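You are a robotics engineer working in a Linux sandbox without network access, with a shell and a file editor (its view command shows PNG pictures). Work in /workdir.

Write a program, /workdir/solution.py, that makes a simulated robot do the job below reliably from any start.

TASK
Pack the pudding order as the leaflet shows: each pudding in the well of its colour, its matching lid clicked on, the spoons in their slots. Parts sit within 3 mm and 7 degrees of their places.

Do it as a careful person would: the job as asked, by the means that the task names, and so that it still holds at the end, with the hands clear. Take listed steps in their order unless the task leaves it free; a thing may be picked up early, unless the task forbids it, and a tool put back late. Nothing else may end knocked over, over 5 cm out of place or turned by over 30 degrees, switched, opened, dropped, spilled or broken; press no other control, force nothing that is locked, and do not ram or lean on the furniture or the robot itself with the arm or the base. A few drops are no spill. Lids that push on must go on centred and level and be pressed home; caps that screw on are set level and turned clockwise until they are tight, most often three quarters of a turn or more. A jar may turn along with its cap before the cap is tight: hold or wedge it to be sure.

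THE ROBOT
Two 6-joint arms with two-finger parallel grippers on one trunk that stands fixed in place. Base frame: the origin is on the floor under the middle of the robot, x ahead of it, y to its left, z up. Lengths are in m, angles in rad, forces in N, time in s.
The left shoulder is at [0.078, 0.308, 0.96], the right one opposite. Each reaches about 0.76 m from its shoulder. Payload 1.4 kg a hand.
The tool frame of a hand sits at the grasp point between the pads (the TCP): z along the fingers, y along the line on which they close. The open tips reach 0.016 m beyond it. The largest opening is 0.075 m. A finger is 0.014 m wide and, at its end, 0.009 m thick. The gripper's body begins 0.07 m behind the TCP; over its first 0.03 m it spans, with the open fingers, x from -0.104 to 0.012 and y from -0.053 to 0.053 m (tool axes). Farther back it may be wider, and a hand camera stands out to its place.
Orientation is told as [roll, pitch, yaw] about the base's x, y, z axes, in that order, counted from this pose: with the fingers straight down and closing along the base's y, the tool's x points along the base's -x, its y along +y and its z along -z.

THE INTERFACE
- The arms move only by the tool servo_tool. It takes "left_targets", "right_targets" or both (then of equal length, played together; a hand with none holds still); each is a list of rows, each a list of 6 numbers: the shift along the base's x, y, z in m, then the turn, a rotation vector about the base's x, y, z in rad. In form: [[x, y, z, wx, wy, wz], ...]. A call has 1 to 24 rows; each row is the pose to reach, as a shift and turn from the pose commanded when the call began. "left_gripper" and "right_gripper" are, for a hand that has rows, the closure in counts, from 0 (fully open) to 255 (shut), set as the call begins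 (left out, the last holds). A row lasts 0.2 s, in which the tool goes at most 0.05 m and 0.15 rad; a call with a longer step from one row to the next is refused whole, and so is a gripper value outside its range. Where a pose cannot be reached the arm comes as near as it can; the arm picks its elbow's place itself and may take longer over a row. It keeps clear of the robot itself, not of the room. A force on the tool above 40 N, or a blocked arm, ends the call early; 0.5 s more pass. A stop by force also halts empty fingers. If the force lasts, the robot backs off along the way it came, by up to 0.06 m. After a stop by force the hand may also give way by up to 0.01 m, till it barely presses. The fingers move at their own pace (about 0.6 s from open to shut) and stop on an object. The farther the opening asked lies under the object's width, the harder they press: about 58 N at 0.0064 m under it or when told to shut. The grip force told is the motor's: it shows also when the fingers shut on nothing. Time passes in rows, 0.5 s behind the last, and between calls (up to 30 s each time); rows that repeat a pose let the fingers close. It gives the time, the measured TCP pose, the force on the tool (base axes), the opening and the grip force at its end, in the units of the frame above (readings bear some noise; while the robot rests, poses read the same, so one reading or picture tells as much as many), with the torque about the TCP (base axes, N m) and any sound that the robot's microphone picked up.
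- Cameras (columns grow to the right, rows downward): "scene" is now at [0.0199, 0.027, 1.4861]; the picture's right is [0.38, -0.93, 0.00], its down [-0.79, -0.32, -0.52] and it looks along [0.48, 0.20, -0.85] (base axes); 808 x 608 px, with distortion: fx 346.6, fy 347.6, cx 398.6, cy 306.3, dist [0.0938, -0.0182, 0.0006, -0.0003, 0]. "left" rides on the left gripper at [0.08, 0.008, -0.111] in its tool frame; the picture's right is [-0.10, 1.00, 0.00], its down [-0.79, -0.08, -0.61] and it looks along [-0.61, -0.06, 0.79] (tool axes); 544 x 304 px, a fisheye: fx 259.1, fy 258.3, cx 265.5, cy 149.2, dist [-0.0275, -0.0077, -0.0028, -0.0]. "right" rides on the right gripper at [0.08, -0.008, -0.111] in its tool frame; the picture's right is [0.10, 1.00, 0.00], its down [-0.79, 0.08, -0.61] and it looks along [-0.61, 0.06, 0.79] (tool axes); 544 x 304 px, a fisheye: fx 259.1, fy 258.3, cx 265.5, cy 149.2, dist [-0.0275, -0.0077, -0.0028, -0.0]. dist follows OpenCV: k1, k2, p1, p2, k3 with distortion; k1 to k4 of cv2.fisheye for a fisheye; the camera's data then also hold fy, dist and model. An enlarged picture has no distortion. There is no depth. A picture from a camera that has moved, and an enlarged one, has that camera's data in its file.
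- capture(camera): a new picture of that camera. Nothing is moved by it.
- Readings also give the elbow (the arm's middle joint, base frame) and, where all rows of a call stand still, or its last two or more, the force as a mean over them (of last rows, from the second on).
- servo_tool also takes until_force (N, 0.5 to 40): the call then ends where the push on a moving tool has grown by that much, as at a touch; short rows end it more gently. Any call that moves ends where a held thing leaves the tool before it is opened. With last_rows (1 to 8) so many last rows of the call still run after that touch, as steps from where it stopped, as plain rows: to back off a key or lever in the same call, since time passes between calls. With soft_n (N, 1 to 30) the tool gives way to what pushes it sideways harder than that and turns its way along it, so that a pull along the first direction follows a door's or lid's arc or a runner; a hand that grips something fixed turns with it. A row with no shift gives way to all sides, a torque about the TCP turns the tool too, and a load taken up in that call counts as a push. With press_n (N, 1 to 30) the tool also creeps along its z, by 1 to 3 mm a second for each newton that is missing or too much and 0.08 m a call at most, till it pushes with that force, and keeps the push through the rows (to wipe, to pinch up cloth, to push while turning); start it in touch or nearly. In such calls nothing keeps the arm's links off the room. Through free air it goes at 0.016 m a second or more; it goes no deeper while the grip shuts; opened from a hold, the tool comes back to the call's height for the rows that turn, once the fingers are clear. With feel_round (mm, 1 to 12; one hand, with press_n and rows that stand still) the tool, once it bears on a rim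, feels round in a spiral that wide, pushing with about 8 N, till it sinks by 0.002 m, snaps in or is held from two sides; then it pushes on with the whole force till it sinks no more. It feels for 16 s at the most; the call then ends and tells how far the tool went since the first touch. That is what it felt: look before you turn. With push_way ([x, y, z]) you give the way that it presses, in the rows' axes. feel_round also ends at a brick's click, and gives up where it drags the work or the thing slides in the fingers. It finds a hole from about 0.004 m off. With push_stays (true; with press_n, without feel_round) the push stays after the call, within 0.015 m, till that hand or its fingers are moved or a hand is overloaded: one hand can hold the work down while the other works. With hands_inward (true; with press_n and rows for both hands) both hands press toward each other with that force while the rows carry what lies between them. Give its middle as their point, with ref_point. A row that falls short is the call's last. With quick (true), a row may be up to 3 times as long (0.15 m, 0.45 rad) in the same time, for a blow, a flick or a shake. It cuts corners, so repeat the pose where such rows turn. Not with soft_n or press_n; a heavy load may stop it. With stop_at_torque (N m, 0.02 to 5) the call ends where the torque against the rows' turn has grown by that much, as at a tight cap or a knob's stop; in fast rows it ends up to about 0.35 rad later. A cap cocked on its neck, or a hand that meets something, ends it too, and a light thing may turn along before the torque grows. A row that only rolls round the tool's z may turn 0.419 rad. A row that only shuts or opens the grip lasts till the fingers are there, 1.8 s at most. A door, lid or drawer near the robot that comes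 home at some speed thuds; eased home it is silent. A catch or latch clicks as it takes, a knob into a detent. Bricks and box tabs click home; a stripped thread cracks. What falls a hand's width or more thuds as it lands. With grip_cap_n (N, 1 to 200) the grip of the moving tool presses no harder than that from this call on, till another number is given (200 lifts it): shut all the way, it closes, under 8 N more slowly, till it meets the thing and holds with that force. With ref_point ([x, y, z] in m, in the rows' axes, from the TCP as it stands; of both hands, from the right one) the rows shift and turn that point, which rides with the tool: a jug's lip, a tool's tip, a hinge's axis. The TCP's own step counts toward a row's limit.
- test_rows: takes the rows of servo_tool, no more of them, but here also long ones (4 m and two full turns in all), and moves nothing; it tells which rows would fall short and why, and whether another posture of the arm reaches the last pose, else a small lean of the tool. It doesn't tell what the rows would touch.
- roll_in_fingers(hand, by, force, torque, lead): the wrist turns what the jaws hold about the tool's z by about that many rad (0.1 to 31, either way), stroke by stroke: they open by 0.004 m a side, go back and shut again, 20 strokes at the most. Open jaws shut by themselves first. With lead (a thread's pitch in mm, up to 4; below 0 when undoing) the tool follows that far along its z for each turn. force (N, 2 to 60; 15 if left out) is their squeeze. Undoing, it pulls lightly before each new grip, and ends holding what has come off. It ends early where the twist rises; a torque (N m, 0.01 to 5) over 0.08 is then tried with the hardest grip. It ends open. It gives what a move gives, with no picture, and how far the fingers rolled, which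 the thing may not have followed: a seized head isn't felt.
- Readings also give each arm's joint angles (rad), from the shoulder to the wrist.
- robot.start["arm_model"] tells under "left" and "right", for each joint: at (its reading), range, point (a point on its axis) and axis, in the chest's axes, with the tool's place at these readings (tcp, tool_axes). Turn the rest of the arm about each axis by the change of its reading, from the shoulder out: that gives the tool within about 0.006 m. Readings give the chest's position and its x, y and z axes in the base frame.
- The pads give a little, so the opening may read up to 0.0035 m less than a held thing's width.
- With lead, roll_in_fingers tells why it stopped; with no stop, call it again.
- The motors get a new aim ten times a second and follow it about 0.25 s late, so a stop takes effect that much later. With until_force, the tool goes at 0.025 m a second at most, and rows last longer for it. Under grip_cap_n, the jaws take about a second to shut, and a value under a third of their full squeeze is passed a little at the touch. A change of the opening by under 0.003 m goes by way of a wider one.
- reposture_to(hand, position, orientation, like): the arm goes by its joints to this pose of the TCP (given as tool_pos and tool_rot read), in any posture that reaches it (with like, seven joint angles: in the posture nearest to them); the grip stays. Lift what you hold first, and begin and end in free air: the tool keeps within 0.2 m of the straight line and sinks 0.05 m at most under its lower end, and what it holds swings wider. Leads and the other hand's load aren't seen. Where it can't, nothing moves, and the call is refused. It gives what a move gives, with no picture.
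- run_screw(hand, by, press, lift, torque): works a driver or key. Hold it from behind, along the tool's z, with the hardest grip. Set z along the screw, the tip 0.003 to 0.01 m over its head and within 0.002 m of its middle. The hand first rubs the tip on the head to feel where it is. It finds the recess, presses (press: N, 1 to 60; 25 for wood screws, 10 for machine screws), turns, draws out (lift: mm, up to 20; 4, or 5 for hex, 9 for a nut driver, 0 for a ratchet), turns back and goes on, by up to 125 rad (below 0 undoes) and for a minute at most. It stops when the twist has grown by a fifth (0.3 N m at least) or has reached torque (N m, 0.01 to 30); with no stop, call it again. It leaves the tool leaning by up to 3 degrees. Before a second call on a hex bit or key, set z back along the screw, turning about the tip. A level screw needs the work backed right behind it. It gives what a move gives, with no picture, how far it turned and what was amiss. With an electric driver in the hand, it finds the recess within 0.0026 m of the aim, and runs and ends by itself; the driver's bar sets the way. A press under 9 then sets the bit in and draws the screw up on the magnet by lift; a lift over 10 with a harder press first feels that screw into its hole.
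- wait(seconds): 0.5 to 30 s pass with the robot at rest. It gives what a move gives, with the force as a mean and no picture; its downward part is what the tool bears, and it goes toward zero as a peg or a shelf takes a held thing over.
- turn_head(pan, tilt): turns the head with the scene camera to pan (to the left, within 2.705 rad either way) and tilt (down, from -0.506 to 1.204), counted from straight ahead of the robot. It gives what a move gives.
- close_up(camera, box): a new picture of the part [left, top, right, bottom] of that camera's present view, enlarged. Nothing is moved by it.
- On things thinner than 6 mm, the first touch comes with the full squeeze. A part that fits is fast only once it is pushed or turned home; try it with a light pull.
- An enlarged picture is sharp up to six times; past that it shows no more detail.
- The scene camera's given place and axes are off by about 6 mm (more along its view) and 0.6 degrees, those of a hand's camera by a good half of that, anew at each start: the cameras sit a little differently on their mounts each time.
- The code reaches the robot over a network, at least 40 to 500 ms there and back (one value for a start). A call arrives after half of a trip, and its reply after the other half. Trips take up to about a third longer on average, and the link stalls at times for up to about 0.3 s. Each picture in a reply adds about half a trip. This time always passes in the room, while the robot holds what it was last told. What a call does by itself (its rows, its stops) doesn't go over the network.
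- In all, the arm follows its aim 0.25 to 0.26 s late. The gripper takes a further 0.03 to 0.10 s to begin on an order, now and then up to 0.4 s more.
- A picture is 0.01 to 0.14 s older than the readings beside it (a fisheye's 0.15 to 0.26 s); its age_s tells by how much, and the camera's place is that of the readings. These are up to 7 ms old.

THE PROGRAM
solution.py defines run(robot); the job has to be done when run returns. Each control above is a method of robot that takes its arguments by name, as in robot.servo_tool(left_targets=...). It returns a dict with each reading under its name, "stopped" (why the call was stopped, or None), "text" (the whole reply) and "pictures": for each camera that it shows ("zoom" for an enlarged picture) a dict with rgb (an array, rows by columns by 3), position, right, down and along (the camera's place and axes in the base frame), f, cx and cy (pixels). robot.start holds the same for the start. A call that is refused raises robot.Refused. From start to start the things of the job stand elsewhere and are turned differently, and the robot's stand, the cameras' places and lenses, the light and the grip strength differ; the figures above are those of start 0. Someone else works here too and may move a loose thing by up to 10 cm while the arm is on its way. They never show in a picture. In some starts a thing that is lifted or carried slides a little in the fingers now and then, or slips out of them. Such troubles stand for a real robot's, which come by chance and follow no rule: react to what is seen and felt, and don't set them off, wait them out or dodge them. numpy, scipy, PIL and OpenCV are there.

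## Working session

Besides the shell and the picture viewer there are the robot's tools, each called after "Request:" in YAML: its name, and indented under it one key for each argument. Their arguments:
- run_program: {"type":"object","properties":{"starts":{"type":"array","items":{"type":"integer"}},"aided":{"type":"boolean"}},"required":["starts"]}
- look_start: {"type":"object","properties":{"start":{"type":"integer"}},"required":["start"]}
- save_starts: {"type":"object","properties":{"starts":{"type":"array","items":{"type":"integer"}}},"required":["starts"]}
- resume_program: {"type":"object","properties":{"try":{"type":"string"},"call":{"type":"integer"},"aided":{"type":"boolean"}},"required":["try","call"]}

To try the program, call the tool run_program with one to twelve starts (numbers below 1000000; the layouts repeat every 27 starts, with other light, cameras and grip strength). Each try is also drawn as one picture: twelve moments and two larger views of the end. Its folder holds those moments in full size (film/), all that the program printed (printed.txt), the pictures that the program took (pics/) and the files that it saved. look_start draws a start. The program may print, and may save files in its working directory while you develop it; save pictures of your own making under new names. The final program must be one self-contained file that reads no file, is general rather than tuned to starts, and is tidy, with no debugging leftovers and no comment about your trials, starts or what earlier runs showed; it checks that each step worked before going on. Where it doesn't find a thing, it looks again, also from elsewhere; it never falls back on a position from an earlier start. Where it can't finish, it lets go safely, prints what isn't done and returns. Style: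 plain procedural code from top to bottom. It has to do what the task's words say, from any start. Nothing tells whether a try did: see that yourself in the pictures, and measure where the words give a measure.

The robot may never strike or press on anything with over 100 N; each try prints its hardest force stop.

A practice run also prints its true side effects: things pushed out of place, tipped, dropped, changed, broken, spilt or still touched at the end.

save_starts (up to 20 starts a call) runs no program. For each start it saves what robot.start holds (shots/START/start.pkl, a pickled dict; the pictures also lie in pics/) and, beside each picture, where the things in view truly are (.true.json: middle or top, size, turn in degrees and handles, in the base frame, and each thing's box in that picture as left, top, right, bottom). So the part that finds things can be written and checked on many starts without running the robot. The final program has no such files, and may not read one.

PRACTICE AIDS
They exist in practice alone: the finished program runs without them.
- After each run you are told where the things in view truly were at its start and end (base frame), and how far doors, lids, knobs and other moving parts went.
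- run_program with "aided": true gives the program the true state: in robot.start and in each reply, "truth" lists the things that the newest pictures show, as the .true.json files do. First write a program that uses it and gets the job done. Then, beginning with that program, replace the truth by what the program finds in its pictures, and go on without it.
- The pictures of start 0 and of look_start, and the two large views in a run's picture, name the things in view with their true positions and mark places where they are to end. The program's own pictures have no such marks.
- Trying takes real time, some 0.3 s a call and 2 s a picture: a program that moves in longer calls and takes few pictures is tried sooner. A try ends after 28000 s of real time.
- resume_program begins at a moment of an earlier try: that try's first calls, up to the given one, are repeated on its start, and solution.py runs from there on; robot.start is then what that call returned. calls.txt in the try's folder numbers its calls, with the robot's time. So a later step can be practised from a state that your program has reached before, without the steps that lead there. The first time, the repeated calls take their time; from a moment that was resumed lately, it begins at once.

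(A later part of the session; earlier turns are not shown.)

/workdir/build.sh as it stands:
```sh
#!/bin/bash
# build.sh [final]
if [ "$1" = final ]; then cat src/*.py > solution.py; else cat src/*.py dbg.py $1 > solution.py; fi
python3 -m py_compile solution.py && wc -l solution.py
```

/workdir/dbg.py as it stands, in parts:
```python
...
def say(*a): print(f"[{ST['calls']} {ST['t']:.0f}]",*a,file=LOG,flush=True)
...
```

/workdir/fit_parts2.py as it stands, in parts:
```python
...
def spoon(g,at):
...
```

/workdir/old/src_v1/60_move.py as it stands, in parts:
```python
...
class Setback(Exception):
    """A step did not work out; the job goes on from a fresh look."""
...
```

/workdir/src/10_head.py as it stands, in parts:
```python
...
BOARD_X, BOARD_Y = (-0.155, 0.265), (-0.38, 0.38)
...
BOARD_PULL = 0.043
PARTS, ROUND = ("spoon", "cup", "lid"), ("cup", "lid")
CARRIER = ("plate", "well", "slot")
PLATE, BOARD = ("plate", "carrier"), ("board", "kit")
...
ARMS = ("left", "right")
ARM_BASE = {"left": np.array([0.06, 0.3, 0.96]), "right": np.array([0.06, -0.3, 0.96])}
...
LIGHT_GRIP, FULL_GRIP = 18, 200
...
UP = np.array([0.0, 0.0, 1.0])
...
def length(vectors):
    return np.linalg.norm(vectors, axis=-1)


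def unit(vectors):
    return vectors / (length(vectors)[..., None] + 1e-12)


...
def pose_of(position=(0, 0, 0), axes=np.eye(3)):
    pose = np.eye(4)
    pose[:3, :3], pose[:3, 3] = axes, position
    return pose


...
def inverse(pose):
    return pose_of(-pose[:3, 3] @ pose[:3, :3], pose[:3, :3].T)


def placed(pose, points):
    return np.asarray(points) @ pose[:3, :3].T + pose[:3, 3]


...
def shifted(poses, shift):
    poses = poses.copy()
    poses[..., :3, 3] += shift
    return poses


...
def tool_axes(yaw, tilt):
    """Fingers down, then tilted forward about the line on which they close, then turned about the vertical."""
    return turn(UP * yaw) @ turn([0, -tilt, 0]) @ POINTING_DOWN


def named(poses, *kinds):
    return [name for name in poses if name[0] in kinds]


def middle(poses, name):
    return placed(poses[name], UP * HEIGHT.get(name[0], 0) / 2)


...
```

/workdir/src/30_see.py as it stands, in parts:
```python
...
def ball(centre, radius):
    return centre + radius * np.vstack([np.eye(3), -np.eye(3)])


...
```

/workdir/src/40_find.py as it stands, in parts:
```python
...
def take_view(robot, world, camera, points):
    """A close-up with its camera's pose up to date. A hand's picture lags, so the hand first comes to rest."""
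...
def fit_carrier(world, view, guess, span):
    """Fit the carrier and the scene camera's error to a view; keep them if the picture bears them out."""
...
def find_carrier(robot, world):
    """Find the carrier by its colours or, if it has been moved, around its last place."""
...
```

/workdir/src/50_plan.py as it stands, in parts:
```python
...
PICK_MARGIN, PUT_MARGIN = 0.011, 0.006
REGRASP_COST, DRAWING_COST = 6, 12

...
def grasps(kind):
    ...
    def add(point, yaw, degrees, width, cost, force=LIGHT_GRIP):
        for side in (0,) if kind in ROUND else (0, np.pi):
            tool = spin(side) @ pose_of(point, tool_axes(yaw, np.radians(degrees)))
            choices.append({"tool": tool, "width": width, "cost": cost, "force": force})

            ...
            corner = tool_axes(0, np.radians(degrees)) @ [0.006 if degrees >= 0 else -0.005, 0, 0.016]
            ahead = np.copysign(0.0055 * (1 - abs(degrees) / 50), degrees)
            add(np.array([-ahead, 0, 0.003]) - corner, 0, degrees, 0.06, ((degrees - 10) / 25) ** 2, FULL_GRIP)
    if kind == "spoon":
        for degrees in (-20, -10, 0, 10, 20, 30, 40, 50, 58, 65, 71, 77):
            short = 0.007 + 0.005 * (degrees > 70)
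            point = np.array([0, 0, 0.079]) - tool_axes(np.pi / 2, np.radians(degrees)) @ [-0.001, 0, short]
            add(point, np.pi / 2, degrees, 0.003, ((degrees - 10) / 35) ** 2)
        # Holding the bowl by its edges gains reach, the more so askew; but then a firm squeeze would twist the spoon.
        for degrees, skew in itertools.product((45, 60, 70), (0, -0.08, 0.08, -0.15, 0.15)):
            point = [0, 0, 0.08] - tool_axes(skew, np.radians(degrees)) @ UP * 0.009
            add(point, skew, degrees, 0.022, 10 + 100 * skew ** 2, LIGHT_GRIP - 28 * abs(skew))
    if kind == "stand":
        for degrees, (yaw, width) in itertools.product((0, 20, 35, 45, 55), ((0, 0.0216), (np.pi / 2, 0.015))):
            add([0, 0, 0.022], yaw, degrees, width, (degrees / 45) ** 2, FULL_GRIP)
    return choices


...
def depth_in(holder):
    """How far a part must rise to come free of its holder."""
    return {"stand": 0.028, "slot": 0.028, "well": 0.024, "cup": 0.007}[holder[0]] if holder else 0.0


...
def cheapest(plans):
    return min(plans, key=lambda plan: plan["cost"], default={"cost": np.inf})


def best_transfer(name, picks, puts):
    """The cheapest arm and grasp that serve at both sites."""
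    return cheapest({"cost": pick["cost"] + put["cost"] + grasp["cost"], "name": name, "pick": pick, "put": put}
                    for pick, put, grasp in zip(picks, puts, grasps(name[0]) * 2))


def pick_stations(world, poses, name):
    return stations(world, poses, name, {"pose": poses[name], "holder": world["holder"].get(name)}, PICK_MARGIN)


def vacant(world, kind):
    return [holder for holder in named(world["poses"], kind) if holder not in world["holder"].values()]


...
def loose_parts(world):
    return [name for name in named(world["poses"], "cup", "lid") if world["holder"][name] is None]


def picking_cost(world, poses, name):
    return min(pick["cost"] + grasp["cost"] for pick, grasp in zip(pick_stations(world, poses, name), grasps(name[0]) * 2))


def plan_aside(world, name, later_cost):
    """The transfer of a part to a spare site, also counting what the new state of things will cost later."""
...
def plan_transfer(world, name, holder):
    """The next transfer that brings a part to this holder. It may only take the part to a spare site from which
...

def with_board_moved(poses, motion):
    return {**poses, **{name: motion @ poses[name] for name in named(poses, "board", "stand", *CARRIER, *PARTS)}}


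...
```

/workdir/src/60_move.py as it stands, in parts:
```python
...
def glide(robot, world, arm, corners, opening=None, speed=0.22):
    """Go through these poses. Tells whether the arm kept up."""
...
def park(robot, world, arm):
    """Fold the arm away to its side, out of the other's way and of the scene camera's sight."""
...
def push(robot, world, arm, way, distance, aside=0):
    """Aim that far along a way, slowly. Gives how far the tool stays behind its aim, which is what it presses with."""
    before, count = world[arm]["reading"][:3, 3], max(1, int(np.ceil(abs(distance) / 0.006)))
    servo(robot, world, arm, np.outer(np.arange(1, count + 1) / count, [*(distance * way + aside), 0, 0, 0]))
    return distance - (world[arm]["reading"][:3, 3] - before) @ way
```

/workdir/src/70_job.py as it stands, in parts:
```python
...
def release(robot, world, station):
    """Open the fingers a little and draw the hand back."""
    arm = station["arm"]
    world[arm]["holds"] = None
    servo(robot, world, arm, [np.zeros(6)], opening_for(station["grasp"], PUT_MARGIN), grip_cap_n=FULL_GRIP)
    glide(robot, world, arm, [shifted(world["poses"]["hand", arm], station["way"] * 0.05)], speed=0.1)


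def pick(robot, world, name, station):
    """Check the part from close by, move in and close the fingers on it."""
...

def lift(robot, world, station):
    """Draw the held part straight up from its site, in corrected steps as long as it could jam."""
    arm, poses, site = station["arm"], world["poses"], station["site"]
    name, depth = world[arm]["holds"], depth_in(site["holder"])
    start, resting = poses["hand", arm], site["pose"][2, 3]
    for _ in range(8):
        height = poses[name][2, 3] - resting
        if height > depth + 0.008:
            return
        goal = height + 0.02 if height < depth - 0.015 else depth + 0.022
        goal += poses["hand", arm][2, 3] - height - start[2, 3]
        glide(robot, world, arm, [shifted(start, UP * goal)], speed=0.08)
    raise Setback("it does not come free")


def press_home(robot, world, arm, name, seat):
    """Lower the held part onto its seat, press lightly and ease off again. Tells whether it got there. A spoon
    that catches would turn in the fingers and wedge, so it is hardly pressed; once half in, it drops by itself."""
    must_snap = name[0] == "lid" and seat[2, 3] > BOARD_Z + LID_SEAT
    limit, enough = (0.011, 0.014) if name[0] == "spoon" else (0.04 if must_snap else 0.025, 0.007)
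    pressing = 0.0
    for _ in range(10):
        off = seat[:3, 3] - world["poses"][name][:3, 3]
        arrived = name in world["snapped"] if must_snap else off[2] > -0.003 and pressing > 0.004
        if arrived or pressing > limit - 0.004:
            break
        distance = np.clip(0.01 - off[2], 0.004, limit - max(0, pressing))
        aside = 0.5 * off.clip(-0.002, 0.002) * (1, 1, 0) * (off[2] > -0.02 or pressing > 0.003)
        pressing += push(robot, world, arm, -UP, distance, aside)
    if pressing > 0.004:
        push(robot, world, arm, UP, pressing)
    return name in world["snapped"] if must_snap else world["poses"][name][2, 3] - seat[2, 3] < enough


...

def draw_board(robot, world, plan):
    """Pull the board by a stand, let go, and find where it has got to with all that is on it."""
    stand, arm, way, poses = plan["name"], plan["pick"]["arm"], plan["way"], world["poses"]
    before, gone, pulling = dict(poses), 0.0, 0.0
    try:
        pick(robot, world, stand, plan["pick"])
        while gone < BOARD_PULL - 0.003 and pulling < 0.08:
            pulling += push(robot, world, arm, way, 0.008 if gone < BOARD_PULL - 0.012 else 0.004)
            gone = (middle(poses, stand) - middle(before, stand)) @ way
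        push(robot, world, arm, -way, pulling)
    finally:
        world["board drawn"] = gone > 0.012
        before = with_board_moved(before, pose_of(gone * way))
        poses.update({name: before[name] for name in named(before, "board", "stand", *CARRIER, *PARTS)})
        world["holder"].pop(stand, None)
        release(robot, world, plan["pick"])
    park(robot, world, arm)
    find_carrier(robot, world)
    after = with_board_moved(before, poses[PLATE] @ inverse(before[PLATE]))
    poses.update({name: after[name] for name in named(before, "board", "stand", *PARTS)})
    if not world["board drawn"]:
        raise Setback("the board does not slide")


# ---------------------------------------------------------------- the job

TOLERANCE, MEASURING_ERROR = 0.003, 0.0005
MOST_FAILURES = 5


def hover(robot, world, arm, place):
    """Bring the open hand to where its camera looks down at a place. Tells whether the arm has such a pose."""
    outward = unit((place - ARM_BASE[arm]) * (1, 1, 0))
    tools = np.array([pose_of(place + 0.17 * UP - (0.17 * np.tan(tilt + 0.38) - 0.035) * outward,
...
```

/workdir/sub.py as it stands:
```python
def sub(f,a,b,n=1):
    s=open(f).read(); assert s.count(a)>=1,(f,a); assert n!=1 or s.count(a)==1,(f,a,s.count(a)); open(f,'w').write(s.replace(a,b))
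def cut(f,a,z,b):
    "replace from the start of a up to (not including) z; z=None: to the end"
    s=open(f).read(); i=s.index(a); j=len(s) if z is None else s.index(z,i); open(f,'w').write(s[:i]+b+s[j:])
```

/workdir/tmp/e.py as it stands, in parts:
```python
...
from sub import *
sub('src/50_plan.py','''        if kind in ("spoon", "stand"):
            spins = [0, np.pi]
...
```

```bash
cd /workdir && cat src/40_find.py && cat dbg.py && cat reach.py
```

```text
# ---------------------------------------------------------------- finding things

CONFIRMED, CLEAR = 0.6, 0.8


class Setback(Exception):
    """A step did not work out; the job goes on from a fresh look."""


def take_view(robot, world, camera, points):
    """A close-up with its camera's pose up to date. A hand's picture lags, so the hand first comes to rest."""
    if camera != "scene":
        take_readings(world, robot.wait(seconds=0.5))
    view = close_up(robot, world, camera, points)
    if camera == "scene":
        world["poses"]["camera", "scene"] = view["given"] @ world["scene error"]
    return view


def carrier_poses(plate):
    return {PLATE: plate, **{("well", flavour): plate @ pose_of([*place, 0]) for flavour, place in WELLS.items()},
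            **{("slot", number): plate @ pose_of([*place, 0]) for number, place in enumerate(SLOTS)}}


def board_poses(board):
    return {BOARD: board, **{("stand", number): board @ pose_of([*place, 0]) for number, place in enumerate(STANDS)}}


def packed(world):
    """The parts that sit in the carrier."""
    return [name for name, holder in world["holder"].items() if holder and holder[0] in HOME.values()]


def carrier_guesses(poses, view):
    """Places where four spots differ from the middle between them as the wells' colours do from the pulp."""
    cell, hub = 0.004, np.mean(list(WELLS.values()), 0)
    points = np.dstack(np.broadcast_arrays(*np.meshgrid(np.arange(0.1, 0.9, cell), np.arange(-0.7, 0.7, cell)), BOARD_Z + FLOOR))
    pixels = project(poses, view, points)
    colours, seen = cv2.GaussianBlur(np.log(colours_at(view, pixels)), (0, 0), 1.2), in_picture(view, pixels)
    guesses = []
    for yaw in np.radians(np.arange(-180, 180, 8)):
        misfit = np.where(seen, 0.0, np.inf)
        for flavour, place in WELLS.items():
            step = np.round(turn(UP * yaw)[:2, :2] @ (place - hub) / cell).astype(int)
            off = np.roll(colours, -step, (1, 0)) - colours - np.subtract(COLOURS["well", flavour], COLOURS[PLATE])
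            misfit += ((off - 0.6 * off.mean(2, keepdims=True)) ** 2).sum(2)
        centre = points.reshape(-1, 3)[misfit.argmin()]
        guesses.append((misfit.min(), pose_of([*centre[:2], BOARD_Z]) @ spin(yaw) @ pose_of([*-hub, 0])))
    return [pose for _, pose in sorted(guesses, key=lambda guess: guess[0])[:4]]


def fit_carrier(world, view, guess, span):
    """Fit the carrier and the scene camera's error to a view; keep them if the picture bears them out."""
    poses = {**carrier_poses(guess), **world["poses"]}
    group = named(poses, *CARRIER) + packed(world)
    poses.update({name: squared_up(guess @ inverse(poses[PLATE]) @ poses[name]) for name in group})
    movers = [on_board_mover(poses, group, 0.03, 0.1), mover([view["camera"]], poses[view["camera"]], 0.007, 0.008)]
    poses, support = fit(poses, [view], group, movers, [(view, group, span)] + [(view, group, 0.015)] * (span > 0.05))
    if backing(support, "scene", group) < 0.7:
        return False
    world["poses"].update(poses)
    world["scene error"] = inverse(view["given"]) @ poses[view["camera"]]
    return True


def find_carrier(robot, world):
    """Find the carrier by its colours or, if it has been moved, around its last place."""
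    poses = world["poses"]
    for pan in (None, 0.4, -0.4, 0.0):
        if pan is not None:
            robot.turn_head(pan=pan, tilt=1.0)
        view = take_view(robot, world, "scene", placed(poses["camera", "scene"], [(-0.7, -0.5, 1), (0.7, 0.5, 1)]))
        guesses = [(guess, 0.025) for guess in carrier_guesses(poses, view)]
        guesses += [(poses[PLATE] @ spin(yaw), 0.11) for yaw in (0, 0.25, -0.25) if PLATE in poses and not pan]
        if any(fit_carrier(world, view, *guess) for guess in guesses):
            view = take_view(robot, world, "scene", ball(middle(poses, PLATE), 0.16))
            if fit_carrier(world, view, poses[PLATE], 0.01):
                return poses.update(board_poses(poses.get(BOARD, poses[PLATE])))
    raise Setback("the carrier is not found")


def hues(colours):
    red, green, blue = np.moveaxis(np.asarray(colours), -1, 0)
    return np.stack([red - green, (red + green) / 2 - blue, 0.13 * (red + green + blue)], -1)


def board_grid(poses, cell):
    """A grid of points on the board, and which of them lie clear of the carrier."""
    xs, ys = np.meshgrid(np.arange(*BOARD_X, cell), np.arange(*BOARD_Y, cell))
    points = placed(poses[BOARD], np.dstack([xs, ys, 0 * xs]))
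    return points, distance_to("plate", seen_from(poses[PLATE], points) + UP * FLOOR) > 0


def has_flavour(poses, view, points, flavour):
    """At which points of a grid the view shows a flavour's colour, judged against the colour of the board."""
    grid, bare = board_grid(poses, 0.008)
    pixels = project(poses, view, grid)
    board = np.log(colours_at(view, pixels))[bare & in_picture(view, pixels)]
    if len(board) < 50:
        return np.zeros(points.shape[:2], bool)
    white, pixels = np.median(board[board.sum(1) >= np.median(board.sum(1))], 0), project(poses, view, points)
    hue, samples = hues(np.log(colours_at(view, pixels)) - white), named(COLOURS, "cup", "lid")
    likeness = unit(hue) @ unit(hues([COLOURS[name] for name in samples])).T
    return ((np.array([name[1] for name in samples])[likeness.argmax(2)] == flavour)
            & (likeness.max(2) > 0.85) & (length(hue) > 0.22) & in_picture(view, pixels))


def coloured_spots(poses, view, name):
    """The middles of the largest patches of a part's colour over the board that no known thing accounts for."""
    cell, height = 0.002, 0.7 * HEIGHT[name[0]]
    points, mask = board_grid(poses, cell)
    points += height * UP
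    mask &= has_flavour(poses, view, points, name[1])
    rays = points[mask] - poses[view["camera"]][:3, 3]
    mask[mask] = unobstructed(poses, view, points[mask] - rays * height / rays[:, 2:])
    mask = cv2.morphologyEx(np.pad(mask, 2).astype(np.uint8), cv2.MORPH_CLOSE, np.ones((3, 3)))
    depth, spots = cv2.distanceTransform(mask, cv2.DIST_L2, 3)[2:-2, 2:-2] * cell, []
    while depth.max() > 0.007 and len(spots) < 8:
        spots.append(points.reshape(-1, 3)[depth.argmax()])
        depth[length(points - spots[-1]) < 0.045] = 0
    return spots


def colour_is_right(poses, view, name):
    """Whether most of what shows of a cup's or lid's top has the colour of its flavour."""
    points = placed(poses[name], [(x, y, 0.92 * HEIGHT[name[0]]) for radius in (0.008, 0.016) for x, y in outline(radius, count=16)])
    points = points[in_picture(view, project(poses, view, points)) & unobstructed(poses, view, points, name)]
    return len(points) > 3 and has_flavour(poses, view, points[None], name[1]).mean() > 0.5


def likely_sites(world, view, name):
    """Where a missing part may be: on a spot of its colour, or in a free holder that takes it."""
    poses, (kind, label) = world["poses"], name
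    holders = {"spoon": named(poses, "stand", "slot"), "cup": named(poses, "well")}
    return ([site_on_board(spot) for spot in (coloured_spots(poses, view, name) if kind != "spoon" else ())]
            + [site_in(poses, holder) for holder in holders.get(kind, {("cup", label)} & world["done"])
               if holder not in world["holder"].values()])


def seek(world, views, name):
    """Try a missing part at each likely site, and note it at the one that the views bear out best."""
    poses, best = world["poses"], 0.7
    for view, site in [(view, site) for view in views for site in likely_sites(world, view, name)]:
        tried, loose = {**poses, name: site["pose"]}, not site["holder"]
        movers = [on_board_mover(tried, [name], 0.03) if loose else part_mover(tried, name, site["holder"], True),
                  mover([view["camera"]], poses[view["camera"]], 0.003 if loose else 0.001, 1e-4)]
        tried, support = fit(tried, [view], [name], movers, [(view, [name], 0.03)] * loose)
        share = backing(support, view["camera"][1], [name])
        if share > best and (name[0] == "spoon" or colour_is_right(tried, view, name)):
            best, poses[name], world["holder"][name] = share, tried[name], site["holder"]
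        if best > 0.9:
            break


def part_mover(poses, name, holder, may_sit_high=False):
    """A mover for a part or stand that may be a little off its known pose."""
    if holder is None:
        return on_board_mover(poses, [name], 0.001 if name[0] == "stand" else 0.004)
    if holder[0] == "hand":
        return mover([name], poses[holder], (0.004, 0.002, 0.004), (0.015, 0.06, 0.015))
    return mover([name], poses[name], (0.001, 0.001, 0.003 if may_sit_high else 0.0005), 0.02)


def part_movers(world, names, target=None):
    return [part_mover(world["poses"], name, world["holder"].get(name), name == target) for name in named(names, "stand", *PARTS)]


def adopt(world, poses, support, cameras, names):
    """Keep the fitted poses of the things that a camera confirmed, and tell which these are."""
    confirmed = [name for name in names if max(backing(support, camera, [name]) for camera in cameras) > CONFIRMED]
    world["poses"].update({name: poses[name] for name in confirmed})
    return confirmed


def survey(robot, world):
    """Check the whole board with the scene camera, and seek what is plainly gone. Gives the parts that are seen."""
    poses, camera = world["poses"], ("camera", "scene")
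    halves = [[(x, y, z) for x in BOARD_X for y in (end, -0.1 * end) for z in (0, 0.06)] for end in BOARD_Y]
    for _ in range(3):
        if BOARD in poses:
            views = [take_view(robot, world, "scene", placed(poses[BOARD], half)) for half in halves]
            names, group = named(poses, *CARRIER, "stand", *PARTS), named(poses, *CARRIER) + packed(world)
            movers = [mover([camera], poses[camera], 0.003, 0.004), on_board_mover(poses, group, 0.002, 0.01)]
            fitted, support = fit(poses, views, names, movers + part_movers(world, names))
            if backing(support, "scene", group) > 0.7:
                break
        find_carrier(robot, world)
    else:
        raise Setback("the carrier is not seen clearly")
    poses.update({name: fitted[name] for name in [camera, *group]})
    world["scene error"] = inverse(views[0]["given"]) @ poses[camera]
    seen = adopt(world, fitted, support, ["scene"], named(names, "stand", *PARTS))
    world["hidden"].difference_update(seen)
    for name in set(named(names, *PARTS)).difference(world["hidden"], world["holder"].values()):
        if support["scene", name][0] > 30 and backing(support, "scene", [name]) < (0.35 if name in world["done"] else 0.5):
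            forget(world, name)
    missing = [name for name in ORDER if name not in poses]
    for name in sorted(missing, key=lambda part: part[0]) * 2:
        if name not in poses:
            seek(world, views, name)
    return seen + [name for name in missing if name in poses]


def calibrate_mount(robot, world, arm):
    """Find where the hand's camera truly sits from the outline of the open fingertips."""
    poses, hand, tips = world["poses"], world[arm], fingers(arm)
    view = take_view(robot, world, arm, np.vstack([ball(poses[name][:3, 3], 0.03) for name in tips]))
    near = {name: poses[name] for name in [view["camera"], *tips]}
    near, support = fit(near, [view], tips, [mover([view["camera"]], near[view["camera"]], 0.004, 0.005)], [(view, tips, 0.014)])
    if min(backing(support, arm, [name]) for name in tips) > 0.7:
        hand["mount"] = inverse(poses["hand", arm]) @ near[view["camera"]]
        refresh(world)


def in_sight(poses, arm, name):
    """Whether more than a sliver of a thing is in the hand camera's free line of sight."""
    return unobstructed(poses, {"camera": ("camera", arm)}, placed(poses[name], edges_of(name)[:, 0]), name).mean() > 0.3


def look(robot, world, arm, points, target=None):
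    """Fit the hand, what it holds and the things around these points. Gives the things that were confirmed."""
    hand, held, poses = world[arm], [world[arm]["holds"]] * bool(world[arm]["holds"]), world["poses"]
    around = [name for name in named(poses, *CARRIER, "stand", *PARTS)
              if name not in held and length(middle(poses, name) - np.mean(points, 0)) < 0.25]
    others = [name for name in around if name != target]
    riding = [("hand", arm), ("camera", arm), *fingers(arm), *held]
    # The hand's camera sees a spoon edge on, and little of the board when the hand is nearly level.
    with_scene = named([target, *held] if target else held, "spoon") or poses["hand", arm][2, 2] > -0.65
    best = (-np.inf,)
    for shift, tilt in np.outer((1, 3), doubt(world, arm)):
        span = min(0.05, 2 * (shift + 0.2 * tilt))
        views = [take_view(robot, world, arm, np.vstack([ball(point, span) for point in points]))]
        if with_scene:
            views.append(take_view(robot, world, "scene", ball(np.mean(points, 0), 0.09)))
        sweeps = [(view, around, reach) for view, reach in zip(views, (span, 0.005))] + [(view, held, 0.012) for view in views]
        if target in named(around, *PARTS) and world["holder"][target] is None:
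            sweeps.append((views[0], [target], 0.012))
        for count in sorted({0, len(views), len(sweeps)}, reverse=True):
            movers = [mover(riding, poses["hand", arm], shift, tilt), mover([("camera", "scene")], poses["camera", "scene"], 0.002, 0.003)]
            fitted, support = fit(poses, views, around + held, movers + part_movers(world, around + held, target), sweeps[:count])
            best = max(best, (sum(found - 0.5 * sought for sought, found in support.values()), fitted, support), key=lambda one: one[0])
            if min(backing(support, arm, group) for group in (around, held or around, [target] if target else around)) > CLEAR:
                break
        _, fitted, support = best
        if max(backing(support, arm, others), backing(support, arm, around)) > CONFIRMED:
            learn_error(world, arm, fitted["hand", arm])
            confirmed = adopt(world, fitted, support, [arm, "scene"], around + held)
            if hand["holds"] in confirmed:
                hand["grip"] = inverse(fitted["hand", arm]) @ fitted[hand["holds"]]
            refresh(world)
            return confirmed
    return []




# ================= DEV ONLY =================
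import pickle, time, traceback, copy
LOG=open('say.txt','w'); FITS=[]; ST={'t':0,'pic':0,'world':None,'calls':0,'real':time.time()}
def say(*a): print(f"[{ST['calls']} {ST['t']:.0f}]",*a,file=LOG,flush=True)
def mm(v): return np.round(np.asarray(v)*1000,1).tolist()
def dg(v): return np.round(np.degrees(v),1).tolist()
def nm(n): return f"{n[0]}:{n[1]}" if n else None
class Spy:
    def __init__(s,r): s.r=r; s.start=r.start; s.Refused=r.Refused
    def __getattr__(s,k):
        def call(**kw):
            ST['calls']+=1
            rep=getattr(s.r,k)(**kw)
            ST['t']=rep.get('time',ST['t'])
            if k=='close_up': ST['pic']+=1
            if 'truth' in rep and k=='close_up': ST['truth']=rep['truth']
            if k=='wait' and kw['seconds']>0.6: say('  wait',mm(rep['left_gripper_width']),mm(rep['right_gripper_width']),rep.get('heard'))
            if k=='servo_tool':
                a='left' if 'left_targets' in kw else 'right'; rows=np.array(kw[a+'_targets']); h=ST['world'][a]
                got=twist_between(h['reading'],read_pose(rep,a))
                ex={x:y for x,y in rep.items() if x not in s.start and 'mean' not in x and 'allow' not in x and x not in('truth',)}
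                say('  servo',a[0],len(rows),'cmd',mm(rows[-1,:3]),dg(rows[-1,3:]),'miss',mm(got[:3]-rows[-1,:3]),dg(got[3:]-rows[-1,3:]),'F',rep[a+'_wrist_force'],'w',mm(rep[a+'_gripper_width']),rep[a+'_finger_force'],{x:y for x,y in kw.items() if 'targets' not in x} or '',rep['stopped'] or '',ex or '')
            return rep
        return call
def wrap(name):
    def deco(f):
        old=globals()[name]; globals()[name]=lambda *a,**k: f(old,*a,**k)
    return deco
@wrap('new_world')
def _(old,*a): ST['world']=old(*a); return ST['world']
@wrap('close_up')
def _(old,*a): v=old(*a); v['id']=ST['pic']; return v
@wrap('fit')
def _(old,poses,views,names,movers,sweeps=()):
    sv=lambda v:{k:x for k,x in v.items() if k!='image'}
    rec=dict(holder=dict(ST['world']['holder']),call=ST['calls'],poses=dict(poses),views=[sv(v) for v in views],names=list(names),movers=copy.deepcopy(movers),sweeps=[(v['id'],list(g),s) for v,g,s in sweeps])
    out=old(poses,views,names,movers,sweeps); rec.update(out=out[0],support=out[1],truth=ST.get('truth'),reading={a:ST['world'][a]['reading'] for a in ARMS}); FITS.append(rec); ST['fit']=rec; ST['movers']=movers
    return out
def sup(rec,least=15): return ' '.join(f"{c[0]}/{n[0][:2]}{str(n[1])[:3]}={v[1]/v[0]:.2f}" for (c,n),v in rec['support'].items() if v[0]>least and (n[0] in PARTS or n[0]=='finger'))
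@wrap('look')
def _(old,robot,world,arm,points,target=None,**k):
    held=world[arm]['holds']; g=world[arm]['grip']; out=old(robot,world,arm,points,target,**k); r=ST['fit']; H=('hand',arm)
    d=twist_between(r['poses'][H],r['out'][H]); b=twist_between(world[arm]['reading'],world['poses'][H]); s=''
    if target in r['poses']: e=twist_between(r['poses'][target],r['out'][target]); s+=f" target {mm(e[:3])} {dg(e[3:])}"
    if held: e=twist_between(g,inverse(r['out'][H])@r['out'][held]); s+=f" inhand {mm(e[:3])} {dg(e[3:])}"
    fx=named(r['names'],*CARRIER,'stand')
    say('LOOK',f'fit{len(FITS)-1}',arm[0],nm(target),'ok' if out else 'FAIL','hand',mm(d[:3]),dg(d[3:]),'bias',mm(b[:3]),dg(b[3:]),s,'fix',[round(float(backing(r['support'],v['camera'][1],fx)),2) for v in r['views']],sup(r))
    return out
@wrap('calibrate_mount')
def _(old,robot,world,arm): old(robot,world,arm); say('MOUNT',f'fit{len(FITS)-1}',arm,mm(world[arm]['mount'][:3,3]),sup(ST['fit']))
@wrap('survey')
def _(old,robot,world):
    n=len(FITS); before=dict(world['poses']); out=old(robot,world); P=world['poses']; k=[i for i in range(n,len(FITS)) if len(FITS[i]['views'])==2][-1]; r=FITS[k]
    say('SURVEY',f'fit{k}','fits',len(FITS)-n,'carrier',round(backing(r['support'],'scene',named(P,'well','slot')),2),mm(twist_between(r['poses'][PLATE],P[PLATE])[:2]),sup(r),'unconfirmed',[nm(x) for x in ORDER if x not in out],'new',{nm(x):(mm(P[x][:2,3]),nm(world['holder'][x])) for x in out if x in P and x[0]!='stand' and (x not in before or length(P[x][:3,3]-before[x][:3,3])>0.005)})
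    pickle.dump(FITS,open('fits.pkl','wb')); return out
@wrap('seek')
def _(old,world,views,name):
    n=len(FITS); old(world,views,name); sh=sorted([(round(float(backing(r['support'],views[0]['camera'][1],[name])),2),n+i) for i,r in enumerate(FITS[n:])],reverse=True)
    say('  seek',nm(name),views[0]['camera'][1],len(sh),sh[:4],name in world['poses'])
@wrap('forget')
def _(old,world,name): say('FORGET',nm(name)); old(world,name)
@wrap('search_by_hand')
def _(old,robot,world,wanted): say('HANDSEARCH',wanted); old(robot,world,wanted)
def st(s): return (s['arm'][0],round(np.degrees(np.arccos(-s['grasp']['tool'][2,2]))),s['grasp']['width'],'spin',dg(heading(s['site']['pose']@s['turn']@s['grasp']['tool'])),'cost',round(s['cost'],1),nm(s['site']['holder']))
@wrap('pick')
def _(old,robot,world,name,s): say('PICK',nm(name),*st(s),mm(world['poses'][name][:3,3]),'real',round(time.time()-ST['real'])); return old(robot,world,name,s)
@wrap('put')
def _(old,robot,world,name,s): say('PUT',nm(name),*st(s)); return old(robot,world,name,s)
@wrap('home_in')
def _(old,*a,**k): c=ST['calls']; o=old(*a,**k); say(' homed',mm(o),'in',ST['calls']-c); return o
@wrap('pack')
def _(old,robot,world,name,holder):
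    try: old(robot,world,name,holder)
    finally:
        P=world['poses']; h=world['holder'].get(name); pickle.dump(FITS,open('fits.pkl','wb'))
        if h and h[0]!='hand': say(' SEAT',nm(name),nm(h),mm(middle(P,name)-middle({name:site_in(P,h)['pose']},name)),dg(lean(P[name])),name in world['done'])
_init=Setback.__init__
def _say(s,*a): say('RAISE',*a); Exception.__init__(s,*a)
Setback.__init__=_say
def guarded(old,robot):
    try: old(Spy(robot))
    except Exception: say(traceback.format_exc()); print(traceback.format_exc()[-200:])
    finally:
        say('END real',round(time.time()-ST['real']),'cpu',round(time.process_time())); pickle.dump(FITS,open('fits.pkl','wb')); pickle.dump(ST['world'],open('world.pkl','wb'))
wrap('run')(guarded)
from dev import *
FL=dict(green='matcha',yellow='mango',pink='berry',brown='cocoa')
def truth_things(T):
    sp=[t for t in T if 'spoon' in t['name']]; R=turn(UP*np.radians(sp[0]['yaw']+90)); c=np.mean([t['centre'] for t in sp],0)-R@[0.13,0,0]; c[2]=BOARD_Z
    P={**carrier_poses(pose_of(c,R)),**board_poses(pose_of(c,R))}
    for i in range(4): P['spoon',i]=P['stand',i]
    for t in T:
        n=t['name'].split()
        if n[-1]=='pudding': P['cup',n[0]]=pose_of([*t['centre'][:2],BOARD_Z])
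        if n[-1]=='lid': P['lid',FL[n[0]]]=pose_of([*t['centre'][:2],BOARD_Z])
    return P
def truth_world(s):
    w=new_world(pickle.load(open(f'shots/{s}/start.pkl','rb')))
    w['poses'].update(truth_things(json.load(open(f'shots/{s}/pics/000_scene.true.json'))['things']))
    for n in named(w['poses'],*PARTS): w['holder'][n]=('stand',n[1]) if n[0]=='spoon' else None
    return w
def spr(p):
    v=[arm_posture(q['arm'],(q['site']['pose']@q['turn']@q['grasp']['tool'])[None])['spare'][0]*1000 for q in (p['pick'],p['put'])]
    return f'({v[0]:.0f},{v[1]:.0f})' if min(v)<25 else ''
def d(p):
    if p['cost']==np.inf: return 'NONE'
    g=p['pick']['grasp']; R=g['tool']; t=round(np.degrees(np.arccos(-R[2,2])))
    return f"{p['pick']['arm'][0]}{t}{'E%d'%round(np.degrees(heading(R))) if g['width']==0.022 else ''}{'s%d'%round(-R[0,3]*1000) if p['name'][0]=='cup' and R[0,3] else ''}:{p['cost']:.0f}{spr(p)}"
def do(w,n,h,out):
    for k in range(4):
        p=plan_transfer(w,n,h); m=p['name']; out.append(('' if m==n else f'[{m[0]}{m[1]}]')+d(p))
        s=p['put']['site'] if p['cost']<np.inf else site_in(w['poses'],h)
        w['poses'][m],w['holder'][m]=s['pose'],s['holder']
        if s['holder']==h: break
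        out[-1]+='>>'
if __name__=='__main__':
  for s in eval(sys.argv[1]):
    w=truth_world(s); out=[]; t=time.time(); sp=[('spoon',i) for i in range(4)]; sl=[('slot',i) for i in range(4)]
    while sp:
        a,b=next_spoon(w,sp,sl); out.append(f'{a[1]}>{b[1]}'); do(w,a,b,out); sp.remove(a); sl.remove(b)
    t1=time.time()-t
    for k,h in(('cup','well'),('lid','cup')):
        out.append('|')
        for f in WELLS:
            if (k,f) in w['poses'] and (h,f) in w['poses']: do(w,(k,f),(h,f),out)
    print(s,' '.join(out),round(t1),round(time.time()-t),flush=True)
```

```bash
cd /workdir && cat tmp/jam.py | tail -80; cat sub.py
```

```text
import numpy as np
from scipy.spatial.transform import Rotation as R
def run(robot):
    def ax(r): return R.from_euler("xyz",r["left_tool_rot"])
    def go(d,n=2,**k): return robot.servo_tool(left_targets=[(np.array(d)*(i+1)/n).tolist() for i in range(n)],**k)
    home=robot.wait(seconds=0.5); A=ax(home).as_matrix()@np.diag([-1.,1,-1]); out=A[:,2]*[1,1,0]; out/=np.linalg.norm(out); H=np.array(home["left_tool_pos"])
    def to(p,r,n):
        for k in range(n): r=go(0.8*np.r_[p-r["left_tool_pos"],(ax(home)*ax(r).inv()).as_rotvec()])
        return r
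    for pre,mode,force in CASES:
        r=go(np.zeros(6),1,left_gripper=105,grip_cap_n=200); r=to(H+[0,0,0.012],r,2); r=to(H,r,3)
        r=go(np.zeros(6),1,left_gripper=255,grip_cap_n=force)
        r=s=go(np.r_[out*pre,0,0,0]); p0=np.array(s["left_tool_pos"]); h=-1; log=[]
        for k in range(7):
            p=np.array(r["left_tool_pos"]); g,h=p[2]-p0[2]-h,p[2]-p0[2]
            if h>0.008: break
            d=np.r_[p0+[0,0,h+0.016]-p,(ax(s)*ax(r).inv()).as_rotvec()]
            if g<0.005: d[2]=0.003
            if mode=="over": d[:3]+=out*0.003*(k>0)
            if mode=="ff": d[:3]+=out*0.004
            if mode=="pitch": d[3:]-=A[:,1]*0.02
            r=go(d,3); q=r["left_tool_pos"]-p0; log.append(f"({1000*q@out:.1f},{1000*q[2]:.0f},{np.degrees((ax(r)*ax(s).inv()).as_rotvec()@A[:,1]):.1f})")
        print(pre,mode,force,r["left_gripper_width"],*log)
        if r["left_tool_pos"][2]-H[2]>0.026: r=to(H+[0,0,0.034],r,3); r=to(H+[0,0,0.015],r,2)
CASES=[(p,m,f) for p in (-0.004,0,-0.007,0.004) for m,f in (("new",18),("over",18),("ff",18),("pitch",18),("new",9))]
def sub(f,a,b,n=1):
    s=open(f).read(); assert s.count(a)>=1,(f,a); assert n!=1 or s.count(a)==1,(f,a,s.count(a)); open(f,'w').write(s.replace(a,b))
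def cut(f,a,z,b):
    "replace from the start of a up to (not including) z; z=None: to the end"
    s=open(f).read(); i=s.index(a); j=len(s) if z is None else s.index(z,i); open(f,'w').write(s[:i]+b+s[j:])
```

```bash
cd /workdir && cat liftstat.py; export OMP_NUM_THREADS=1 OPENBLAS_NUM_THREADS=1; python3 liftstat.py spoon 035 | cut -c1-200
```

```text
import sys,re,glob,numpy as np
for f in sorted(sum([glob.glob(f'runs/{r}_*/say.txt') for r in sys.argv[2:]],[])):
    L=open(f).read().split('\n'); i=0
    while i<len(L):
        if 'PICK '+sys.argv[1] in L[i]:
            head=L[i].split('PICK')[1].split(); j=i+1; steps=[]; on=False
            while j<len(L) and 'PUT' not in L[j] and 'PICK' not in L[j] and 'RAISE' not in L[j]:
                if on and 'servo' in L[j]:
                    m=eval(re.search(r'miss (\[.*?\])',L[j]).group(1)); steps.append(m)
                if "': 255" in L[j]: on=True
                j+=1
            if steps:
                c=np.cumsum(np.array(steps)[:,2]).min()
                if c<float(-12): print(f.split('/')[1],*head[:4],'cost',head[7],head[8],'lag',round(c),' '.join(f'({np.hypot(m[0],m[1]):.0f},{m[2]:.0f})' for m in steps))
            i=j-1
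        i+=1
035_start235 spoon:3 r 77 0.003 cost 5.3 stand:0 lag -13 (1,-11) (0,0) (0,-2)
035_start244 spoon:3 r 65 0.003 cost 0.1 stand:0 lag -13 (1,-10) (1,0) (1,-3)
035_start246 spoon:0 r 65 0.003 cost 0.1 stand:1 lag -14 (1,-10) (1,-1) (1,-3)
035_start246 spoon:3 l 70 0.022 cost 0.2 stand:0 lag -96 (3,-17) (2,-19) (3,-18) (4,-19) (4,-24)
```

```bash
cd /workdir && cat > tmp/liftgain.py <<'E'
import sys,re,glob,numpy as np,collections
G=collections.defaultdict(list)
for f in sorted(sum([glob.glob(f'runs/{r}_*/say.txt') for r in sys.argv[1:]],[])):
    L=open(f).read().split('\n'); i=0
    while i<len(L):
        if 'PICK ' in L[i]:
            head=L[i].split('PICK')[1].split(); j=i+1; steps=[]; on=False
            while j<len(L) and 'PUT' not in L[j] and 'PICK' not in L[j] and 'RAISE' not in L[j]:
                if on and 'servo' in L[j]:
                    m=eval(re.search(r'miss (\[.*?\])',L[j]).group(1)); c=eval(re.search(r'cmd (\[.*?\])',L[j]).group(1)); steps.append((c[2],c[2]+m[2]))
                if "': 255" in L[j]: on=True
                j+=1
            if steps:
                G[head[0].split(':')[0]].append((steps[0][1],f.split('/')[1],head[:4],[(round(a),round(b)) for a,b in steps]))
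            i=j-1
        i+=1
for k,v in G.items():
    g=np.array([x[0] for x in v]); print(k,len(g),np.percentile(g,[0,2,10,50,90]).round(1))
    for x in sorted(v)[:8]: print('   ',x[1:])
E
python3 tmp/liftgain.py 033 034 035
```

```text
spoon 145 [ 1.   7.7 10.8 14.8 17.3]
    ('033_start111', ['spoon:3', 'l', '60', '0.022'], [(20, 1), (20, 3), (20, 1), (20, 2), (20, 6), (20, 92)])
    ('035_start246', ['spoon:3', 'l', '70', '0.022'], [(20, 3), (20, 1), (20, 2), (20, 2), (20, -3)])
    ('033_start228', ['spoon:3', 'l', '70', '0.022'], [(20, 5), (20, 23), (21, 18)])
    ('035_start282', ['spoon:0', 'l', '70', '0.022'], [(20, 8), (20, 23), (20, 17)])
    ('035_start235', ['spoon:3', 'r', '77', '0.003'], [(20, 9), (20, 20), (20, 18)])
    ('035_start246', ['spoon:0', 'r', '65', '0.003'], [(20, 10), (20, 19), (21, 18)])
    ('035_start250', ['spoon:0', 'r', '58', '0.003'], [(20, 10), (20, 18), (23, 25)])
    ('035_start244', ['spoon:3', 'r', '65', '0.003'], [(20, 10), (20, 20), (19, 17)])
cup 148 [ 1.1  1.4  2.   7.5 16.5]
    ('035_start282', ['cup:berry', 'l', '58', '0.053'], [(22, 1), (21, 17)])
    ('033_start203', ['cup:mango', 'r', '50', '0.053'], [(22, 1), (21, 24)])
    ('035_start230', ['cup:berry', 'l', '69', '0.053'], [(22, 1), (20, 15)])
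    ('035_start257', ['cup:mango', 'r', '50', '0.053'], [(22, 1), (21, 30)])
    ('033_start128', ['cup:mango', 'l', '58', '0.053'], [(22, 2), (20, 18)])
    ('033_start203', ['cup:berry', 'l', '69', '0.053'], [(22, 2), (21, 14)])
    ('034_start136', ['cup:cocoa', 'r', '42', '0.053'], [(22, 2), (21, 19)])
    ('033_start115', ['cup:mango', 'l', '50', '0.053'], [(22, 2), (20, 19)])
lid 147 [ 8.6 10.4 12.  16.3 19.7]
    ('033_start115', ['lid:berry', 'r', '32', '0.06'], [(22, 9)])
    ('033_start133', ['lid:berry', 'r', '32', '0.06'], [(22, 9)])
    ('035_start250', ['lid:berry', 'r', '32', '0.06'], [(22, 10)])
    ('034_start137', ['lid:berry', 'l', '32', '0.06'], [(22, 10)])
    ('033_start134', ['lid:matcha', 'r', '25', '0.06'], [(22, 11)])
    ('034_start140', ['lid:mango', 'r', '25', '0.06'], [(22, 11)])
    ('035_start257', ['lid:mango', 'r', '18', '0.06'], [(22, 11)])
    ('034_start150', ['lid:matcha', 'l', '25', '0.06'], [(22, 11)])
stand 6 [0.1 0.1 0.2 0.4 0.9]
    ('033_start228', ['stand:2', 'r', '0', '0.0216'], [(0, 0), (0, 0), (0, 0), (0, 0), (0, 0), (0, 0), (0, 0), (0, 0), (0, 0), (0, 0), (0, 0), (0, -1), (0, -1), (50, 45), (82, 84), (48, 47)])
    ('033_start203', ['stand:1', 'r', '45', '0.015'], [(0, 0), (0, 0), (0, 1), (0, 1), (0, 0), (0, 0), (0, 0), (0, 0), (0, 0), (0, 0), (0, 0), (0, -3), (0, 0), (46, 44), (107, 107), (15, 16)])
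    ('035_start255', ['stand:2', 'r', '0', '0.0216'], [(0, 0), (0, 0), (0, 0), (0, 1), (0, 0), (0, 0), (0, 0), (0, 0), (0, 0), (0, 0), (0, 0), (0, -1), (0, 0), (50, 45), (75, 78), (47, 46)])
    ('035_start282', ['stand:2', 'r', '0', '0.0216'], [(0, 0), (0, 0), (0, 0), (0, 1), (0, 0), (0, 0), (0, 0), (0, 0), (0, 0), (0, 0), (0, 0), (0, -1), (0, -1), (50, 44), (82, 85), (48, 47)])
    ('035_start257', ['stand:1', 'r', '45', '0.015'], [(0, 1), (0, 0), (0, 1), (0, 1), (0, 0), (0, 0), (0, 1), (0, -1), (0, 0), (0, 0), (0, 0), (0, 0), (0, -3), (0, 3), (46, 38), (109, 109), (15, 15)])
    ('035_start230', ['stand:1', 'r', '45', '0.015'], [(0, 1), (0, 1), (0, 0), (0, 0), (0, 1), (0, 0), (0, 0), (0, 0), (0, 0), (0, 0), (0, 0), (0, -3), (0, 0), (46, 39), (110, 112), (16, 15)])
```

```bash
cd /workdir && cat > tmp/e1.py <<'E'
from sub import *
f='src/70_job.py'
cut(f,'def lift(robot','def press_home','''def lift(robot, world, station):
    """Draw the held part straight up from its site, in corrected steps as long as it could jam. The soft arm drifts
    inward as it pulls, which can wedge a spoon; more pull would only jerk it, so the hand eases outward instead."""
    arm, poses, site = station["arm"], world["poses"], station["site"]
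    name, depth, start = world[arm]["holds"], depth_in(site["holder"]), poses["hand", arm]
    outward, behind = unit((start[:3, 3] - ARM_BASE[arm]) * (1, 1, 0)), np.zeros(3)
    for _ in range(10):
        height = poses[name][2, 3] - site["pose"][2, 3]
        if height > depth + 0.008:
            return
        step = UP * (0.02 if height < depth - 0.015 else depth + 0.022 - height)
        if name[0] == "spoon" and behind[2] > 0.014 and height < depth - 0.004:
            step = 0.003 * (UP + outward)
        goal = shifted(start, UP * (poses["hand", arm][2, 3] - start[2, 3]) + step)
        glide(robot, world, arm, [goal], speed=0.08)
        behind += (goal - poses["hand", arm])[:3, 3]
    push(robot, world, arm, -unit(behind), length(behind))
    raise Setback("it does not come free")


''')
cut(f,'def draw_board(robot','# ---------------------------------------------------------------- the job','''def draw_board(robot, world, plan):
    """Pull the board by a stand, in small steps, until its middle or the carrier is seen to have come far enough."""
    stand, arm, way, poses = plan["name"], plan["pick"]["arm"], plan["way"], world["poses"]
    before, gone, pulled, pulling = dict(poses), 0.0, 0.0, 0.0
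    middles = np.array([placed(poses[BOARD], (np.mean(BOARD_X), 0, 0)), middle(poses, PLATE)])

    def follow_carrier():
        motion = poses[PLATE] @ inverse(before[PLATE])
        poses.update(on_moved_board(before, motion))
        return length(placed(motion, middles) - middles).max()

    try:
        pick(robot, world, stand, plan["pick"])
        while gone < BOARD_PULL - 0.003 and pulled < 2 * BOARD_PULL and pulling < 0.08:
            distance = 0.008 if gone < BOARD_PULL - 0.012 else 0.004
            step = distance - push(robot, world, arm, way, distance)
            pulled, pulling = pulled + step, pulling + distance - step
            poses.update(on_moved_board(poses, pose_of(step * way)))
            fit_carrier(world, take_view(robot, world, "scene", ball(middle(poses, PLATE), 0.16)), poses[PLATE], 0.02)
            gone = follow_carrier()
        push(robot, world, arm, -way, pulling)
    finally:
        world["board drawn"] = gone > 0.012
        world["holder"].pop(stand, None)
        release(robot, world, plan["pick"])
    park(robot, world, arm)
    find_carrier(robot, world)
    follow_carrier()
    if not world["board drawn"]:
        raise Setback("the board does not slide")


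''')
f='src/50_plan.py'
cut(f,'        # Holding the bowl by its edges','    if kind == "stand":','''        # Holding the bowl by its edges gains reach, the more so askew and with the very tips, but is less secure.
        # Askew, a firm squeeze would twist the spoon.
        holds = ((0.002, 0), (0.002, 0.08), (0.002, -0.08), (0.002, 0.15), (0.002, -0.15), (0.009, 0.15), (0.009, -0.15))
        for degrees, (short, skew) in itertools.product((45, 60, 70), holds):
            point = [0, 0, 0.076 + 0.45 * short] - tool_axes(skew, np.radians(degrees)) @ UP * short
            add(point, skew, degrees, 0.022, 11 + 430 * short + 100 * skew ** 2, LIGHT_GRIP - 28 * abs(skew))
''')
sub(f,'REGRASP_COST, DRAWING_COST = 6, 12','REGRASP_COST, DRAWING_COST = 6, 7')
cut(f,'def with_board_moved',None,'''def on_moved_board(poses, motion):
    return {name: motion @ poses[name] for name in named(poses, "board", "stand", *CARRIER, *PARTS)}


def plan_pull(world, name, holder, arm):
    """The pull that draws the board toward an arm by an empty stand, also counting what the part will cost then."""
    poses = world["poses"]
    way = unit((ARM_BASE[arm] - poses[name][:3, 3]) * (1, 1, 0))
    after = {**poses, **on_moved_board(poses, pose_of(BOARD_PULL * way))}
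    pulls = [best_transfer(stand, pick_stations(world, poses, stand), pick_stations(world, after, stand))
             for stand in vacant(world, "stand")]
    pull = min(pulls, key=lambda plan: plan["cost"] + 12 * length(middle(poses, plan["name"]) - middle(poses, name)))
    later = plan_transfer({**world, "poses": after}, name, holder)
    return {**pull, "way": way, "cost": DRAWING_COST + pull["cost"] / 3 + later["cost"]}


def plan_step(world, name, holder):
    """The next step toward packing a part. If it stands too far off, the loose board is drawn a little nearer,
    once; a part that would then be hard to get at is set aside first."""
    poses, direct = world["poses"], plan_transfer(world, name, holder)
    if direct["cost"] < DRAWING_COST or world["board drawn"] or not vacant(world, "stand"):
        return direct
    pull = cheapest(plan_pull(world, name, holder, arm) for arm in ARMS)
    if pull["cost"] >= direct["cost"]:
        return direct
    for other in loose_parts(world):
        def later_cost(scene):
            return picking_cost(world, {**scene, **on_moved_board(scene, pose_of(BOARD_PULL * pull["way"]))}, other)

        if later_cost(poses) > picking_cost(world, poses, other) + 2:
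            aside = plan_aside(world, other, later_cost)
            if aside["cost"] < later_cost(poses) + 2:
                return aside
    return pull


''')
E
python3 tmp/e1.py 2>&1 || PYTHONPATH=. python3 tmp/e1.py; grep -n with_board_moved src/*.py dbg.py; ./build.sh; cat dev.py | head -30; tail -c 200 src/50_plan.py | cat -A | tail -4; head -3 src/60_move.py
```

```text
1764 solution.py
"""offline helpers"""
import glob, pickle, json, sys, time
import numpy as np, cv2
from mont import mont
exec(compile(''.join(open(f).read() for f in sorted(glob.glob('src/*.py'))),'all','exec'))
def as_view(p,cam):
    return {"camera":("camera",cam),"given":camera_pose(p),"f":p["f"],"centre":np.array([p["cx"],p["cy"]]),"image":cv2.GaussianBlur(p["rgb"].astype(np.float32)+8,(0,0),0.8),"rgb":p["rgb"]}
def undist(p,cam,f,size,aim=(0,0)):
    c=np.array(size)/2-f*np.array(aim); x,y=np.meshgrid((np.arange(size[0])-c[0])/f,(np.arange(size[1])-c[1])/f); r=np.hypot(x,y)+1e-9
    b=np.arctan(r) if p['model']=='fisheye' else r; b=b*(1+p['dist'][0]*b*b+p['dist'][1]*b**4)
    im=cv2.remap(p['rgb'],(p['cx']+p['f']*x/r*b).astype('f4'),(p['cy']+p['fy']*y/r*b).astype('f4'),cv2.INTER_CUBIC)
    return as_view({**p,'rgb':im,'f':f,'cx':c[0],'cy':c[1]},cam)
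def overlay(poses,view,names,k=2):
    im=cv2.resize(view['rgb'] if 'rgb' in view else np.clip(view['image']-8,0,255).astype('u1'),None,fx=k,fy=k,interpolation=cv2.INTER_CUBIC)
    for n in names:
        for m in nearby_edges(poses,view,n,0.001):
            good=((np.abs(m['offsets'])<1.2)&(m['merits']>0)).any(1)
            for u,g in zip(m['pixels'],good): cv2.circle(im,tuple(np.round((u+.5)*k-.5).astype(int).tolist()),2 if k>=2 else 1,(0,255,255) if g else (255,0,0),-1)
    return im
def read_pose(r,a): return pose_of(r[a+'_tool_pos'],Rotation.from_euler('xyz',r[a+'_tool_rot']).as_matrix()@POINTING_DOWN)
import os
def rundir(k):
    k=str(k)
    if k.startswith('runs'): return k
    q=k.split('.'); return sorted(glob.glob(f'runs/{int(q[0]):03d}_'+(f'start{q[1]}' if len(q)>1 else '*')))[0]
_c={}
def fits(k):
    if k not in _c: _c[k]=pickle.load(open(rundir(k)+'/fits.pkl','rb'))
    return _c[k]
def load(k,i):
                return aside$
    return pull$
$
$
# ---------------------------------------------------------------- moving

def servo(robot, world, arm, rows, opening=None, **options):
```

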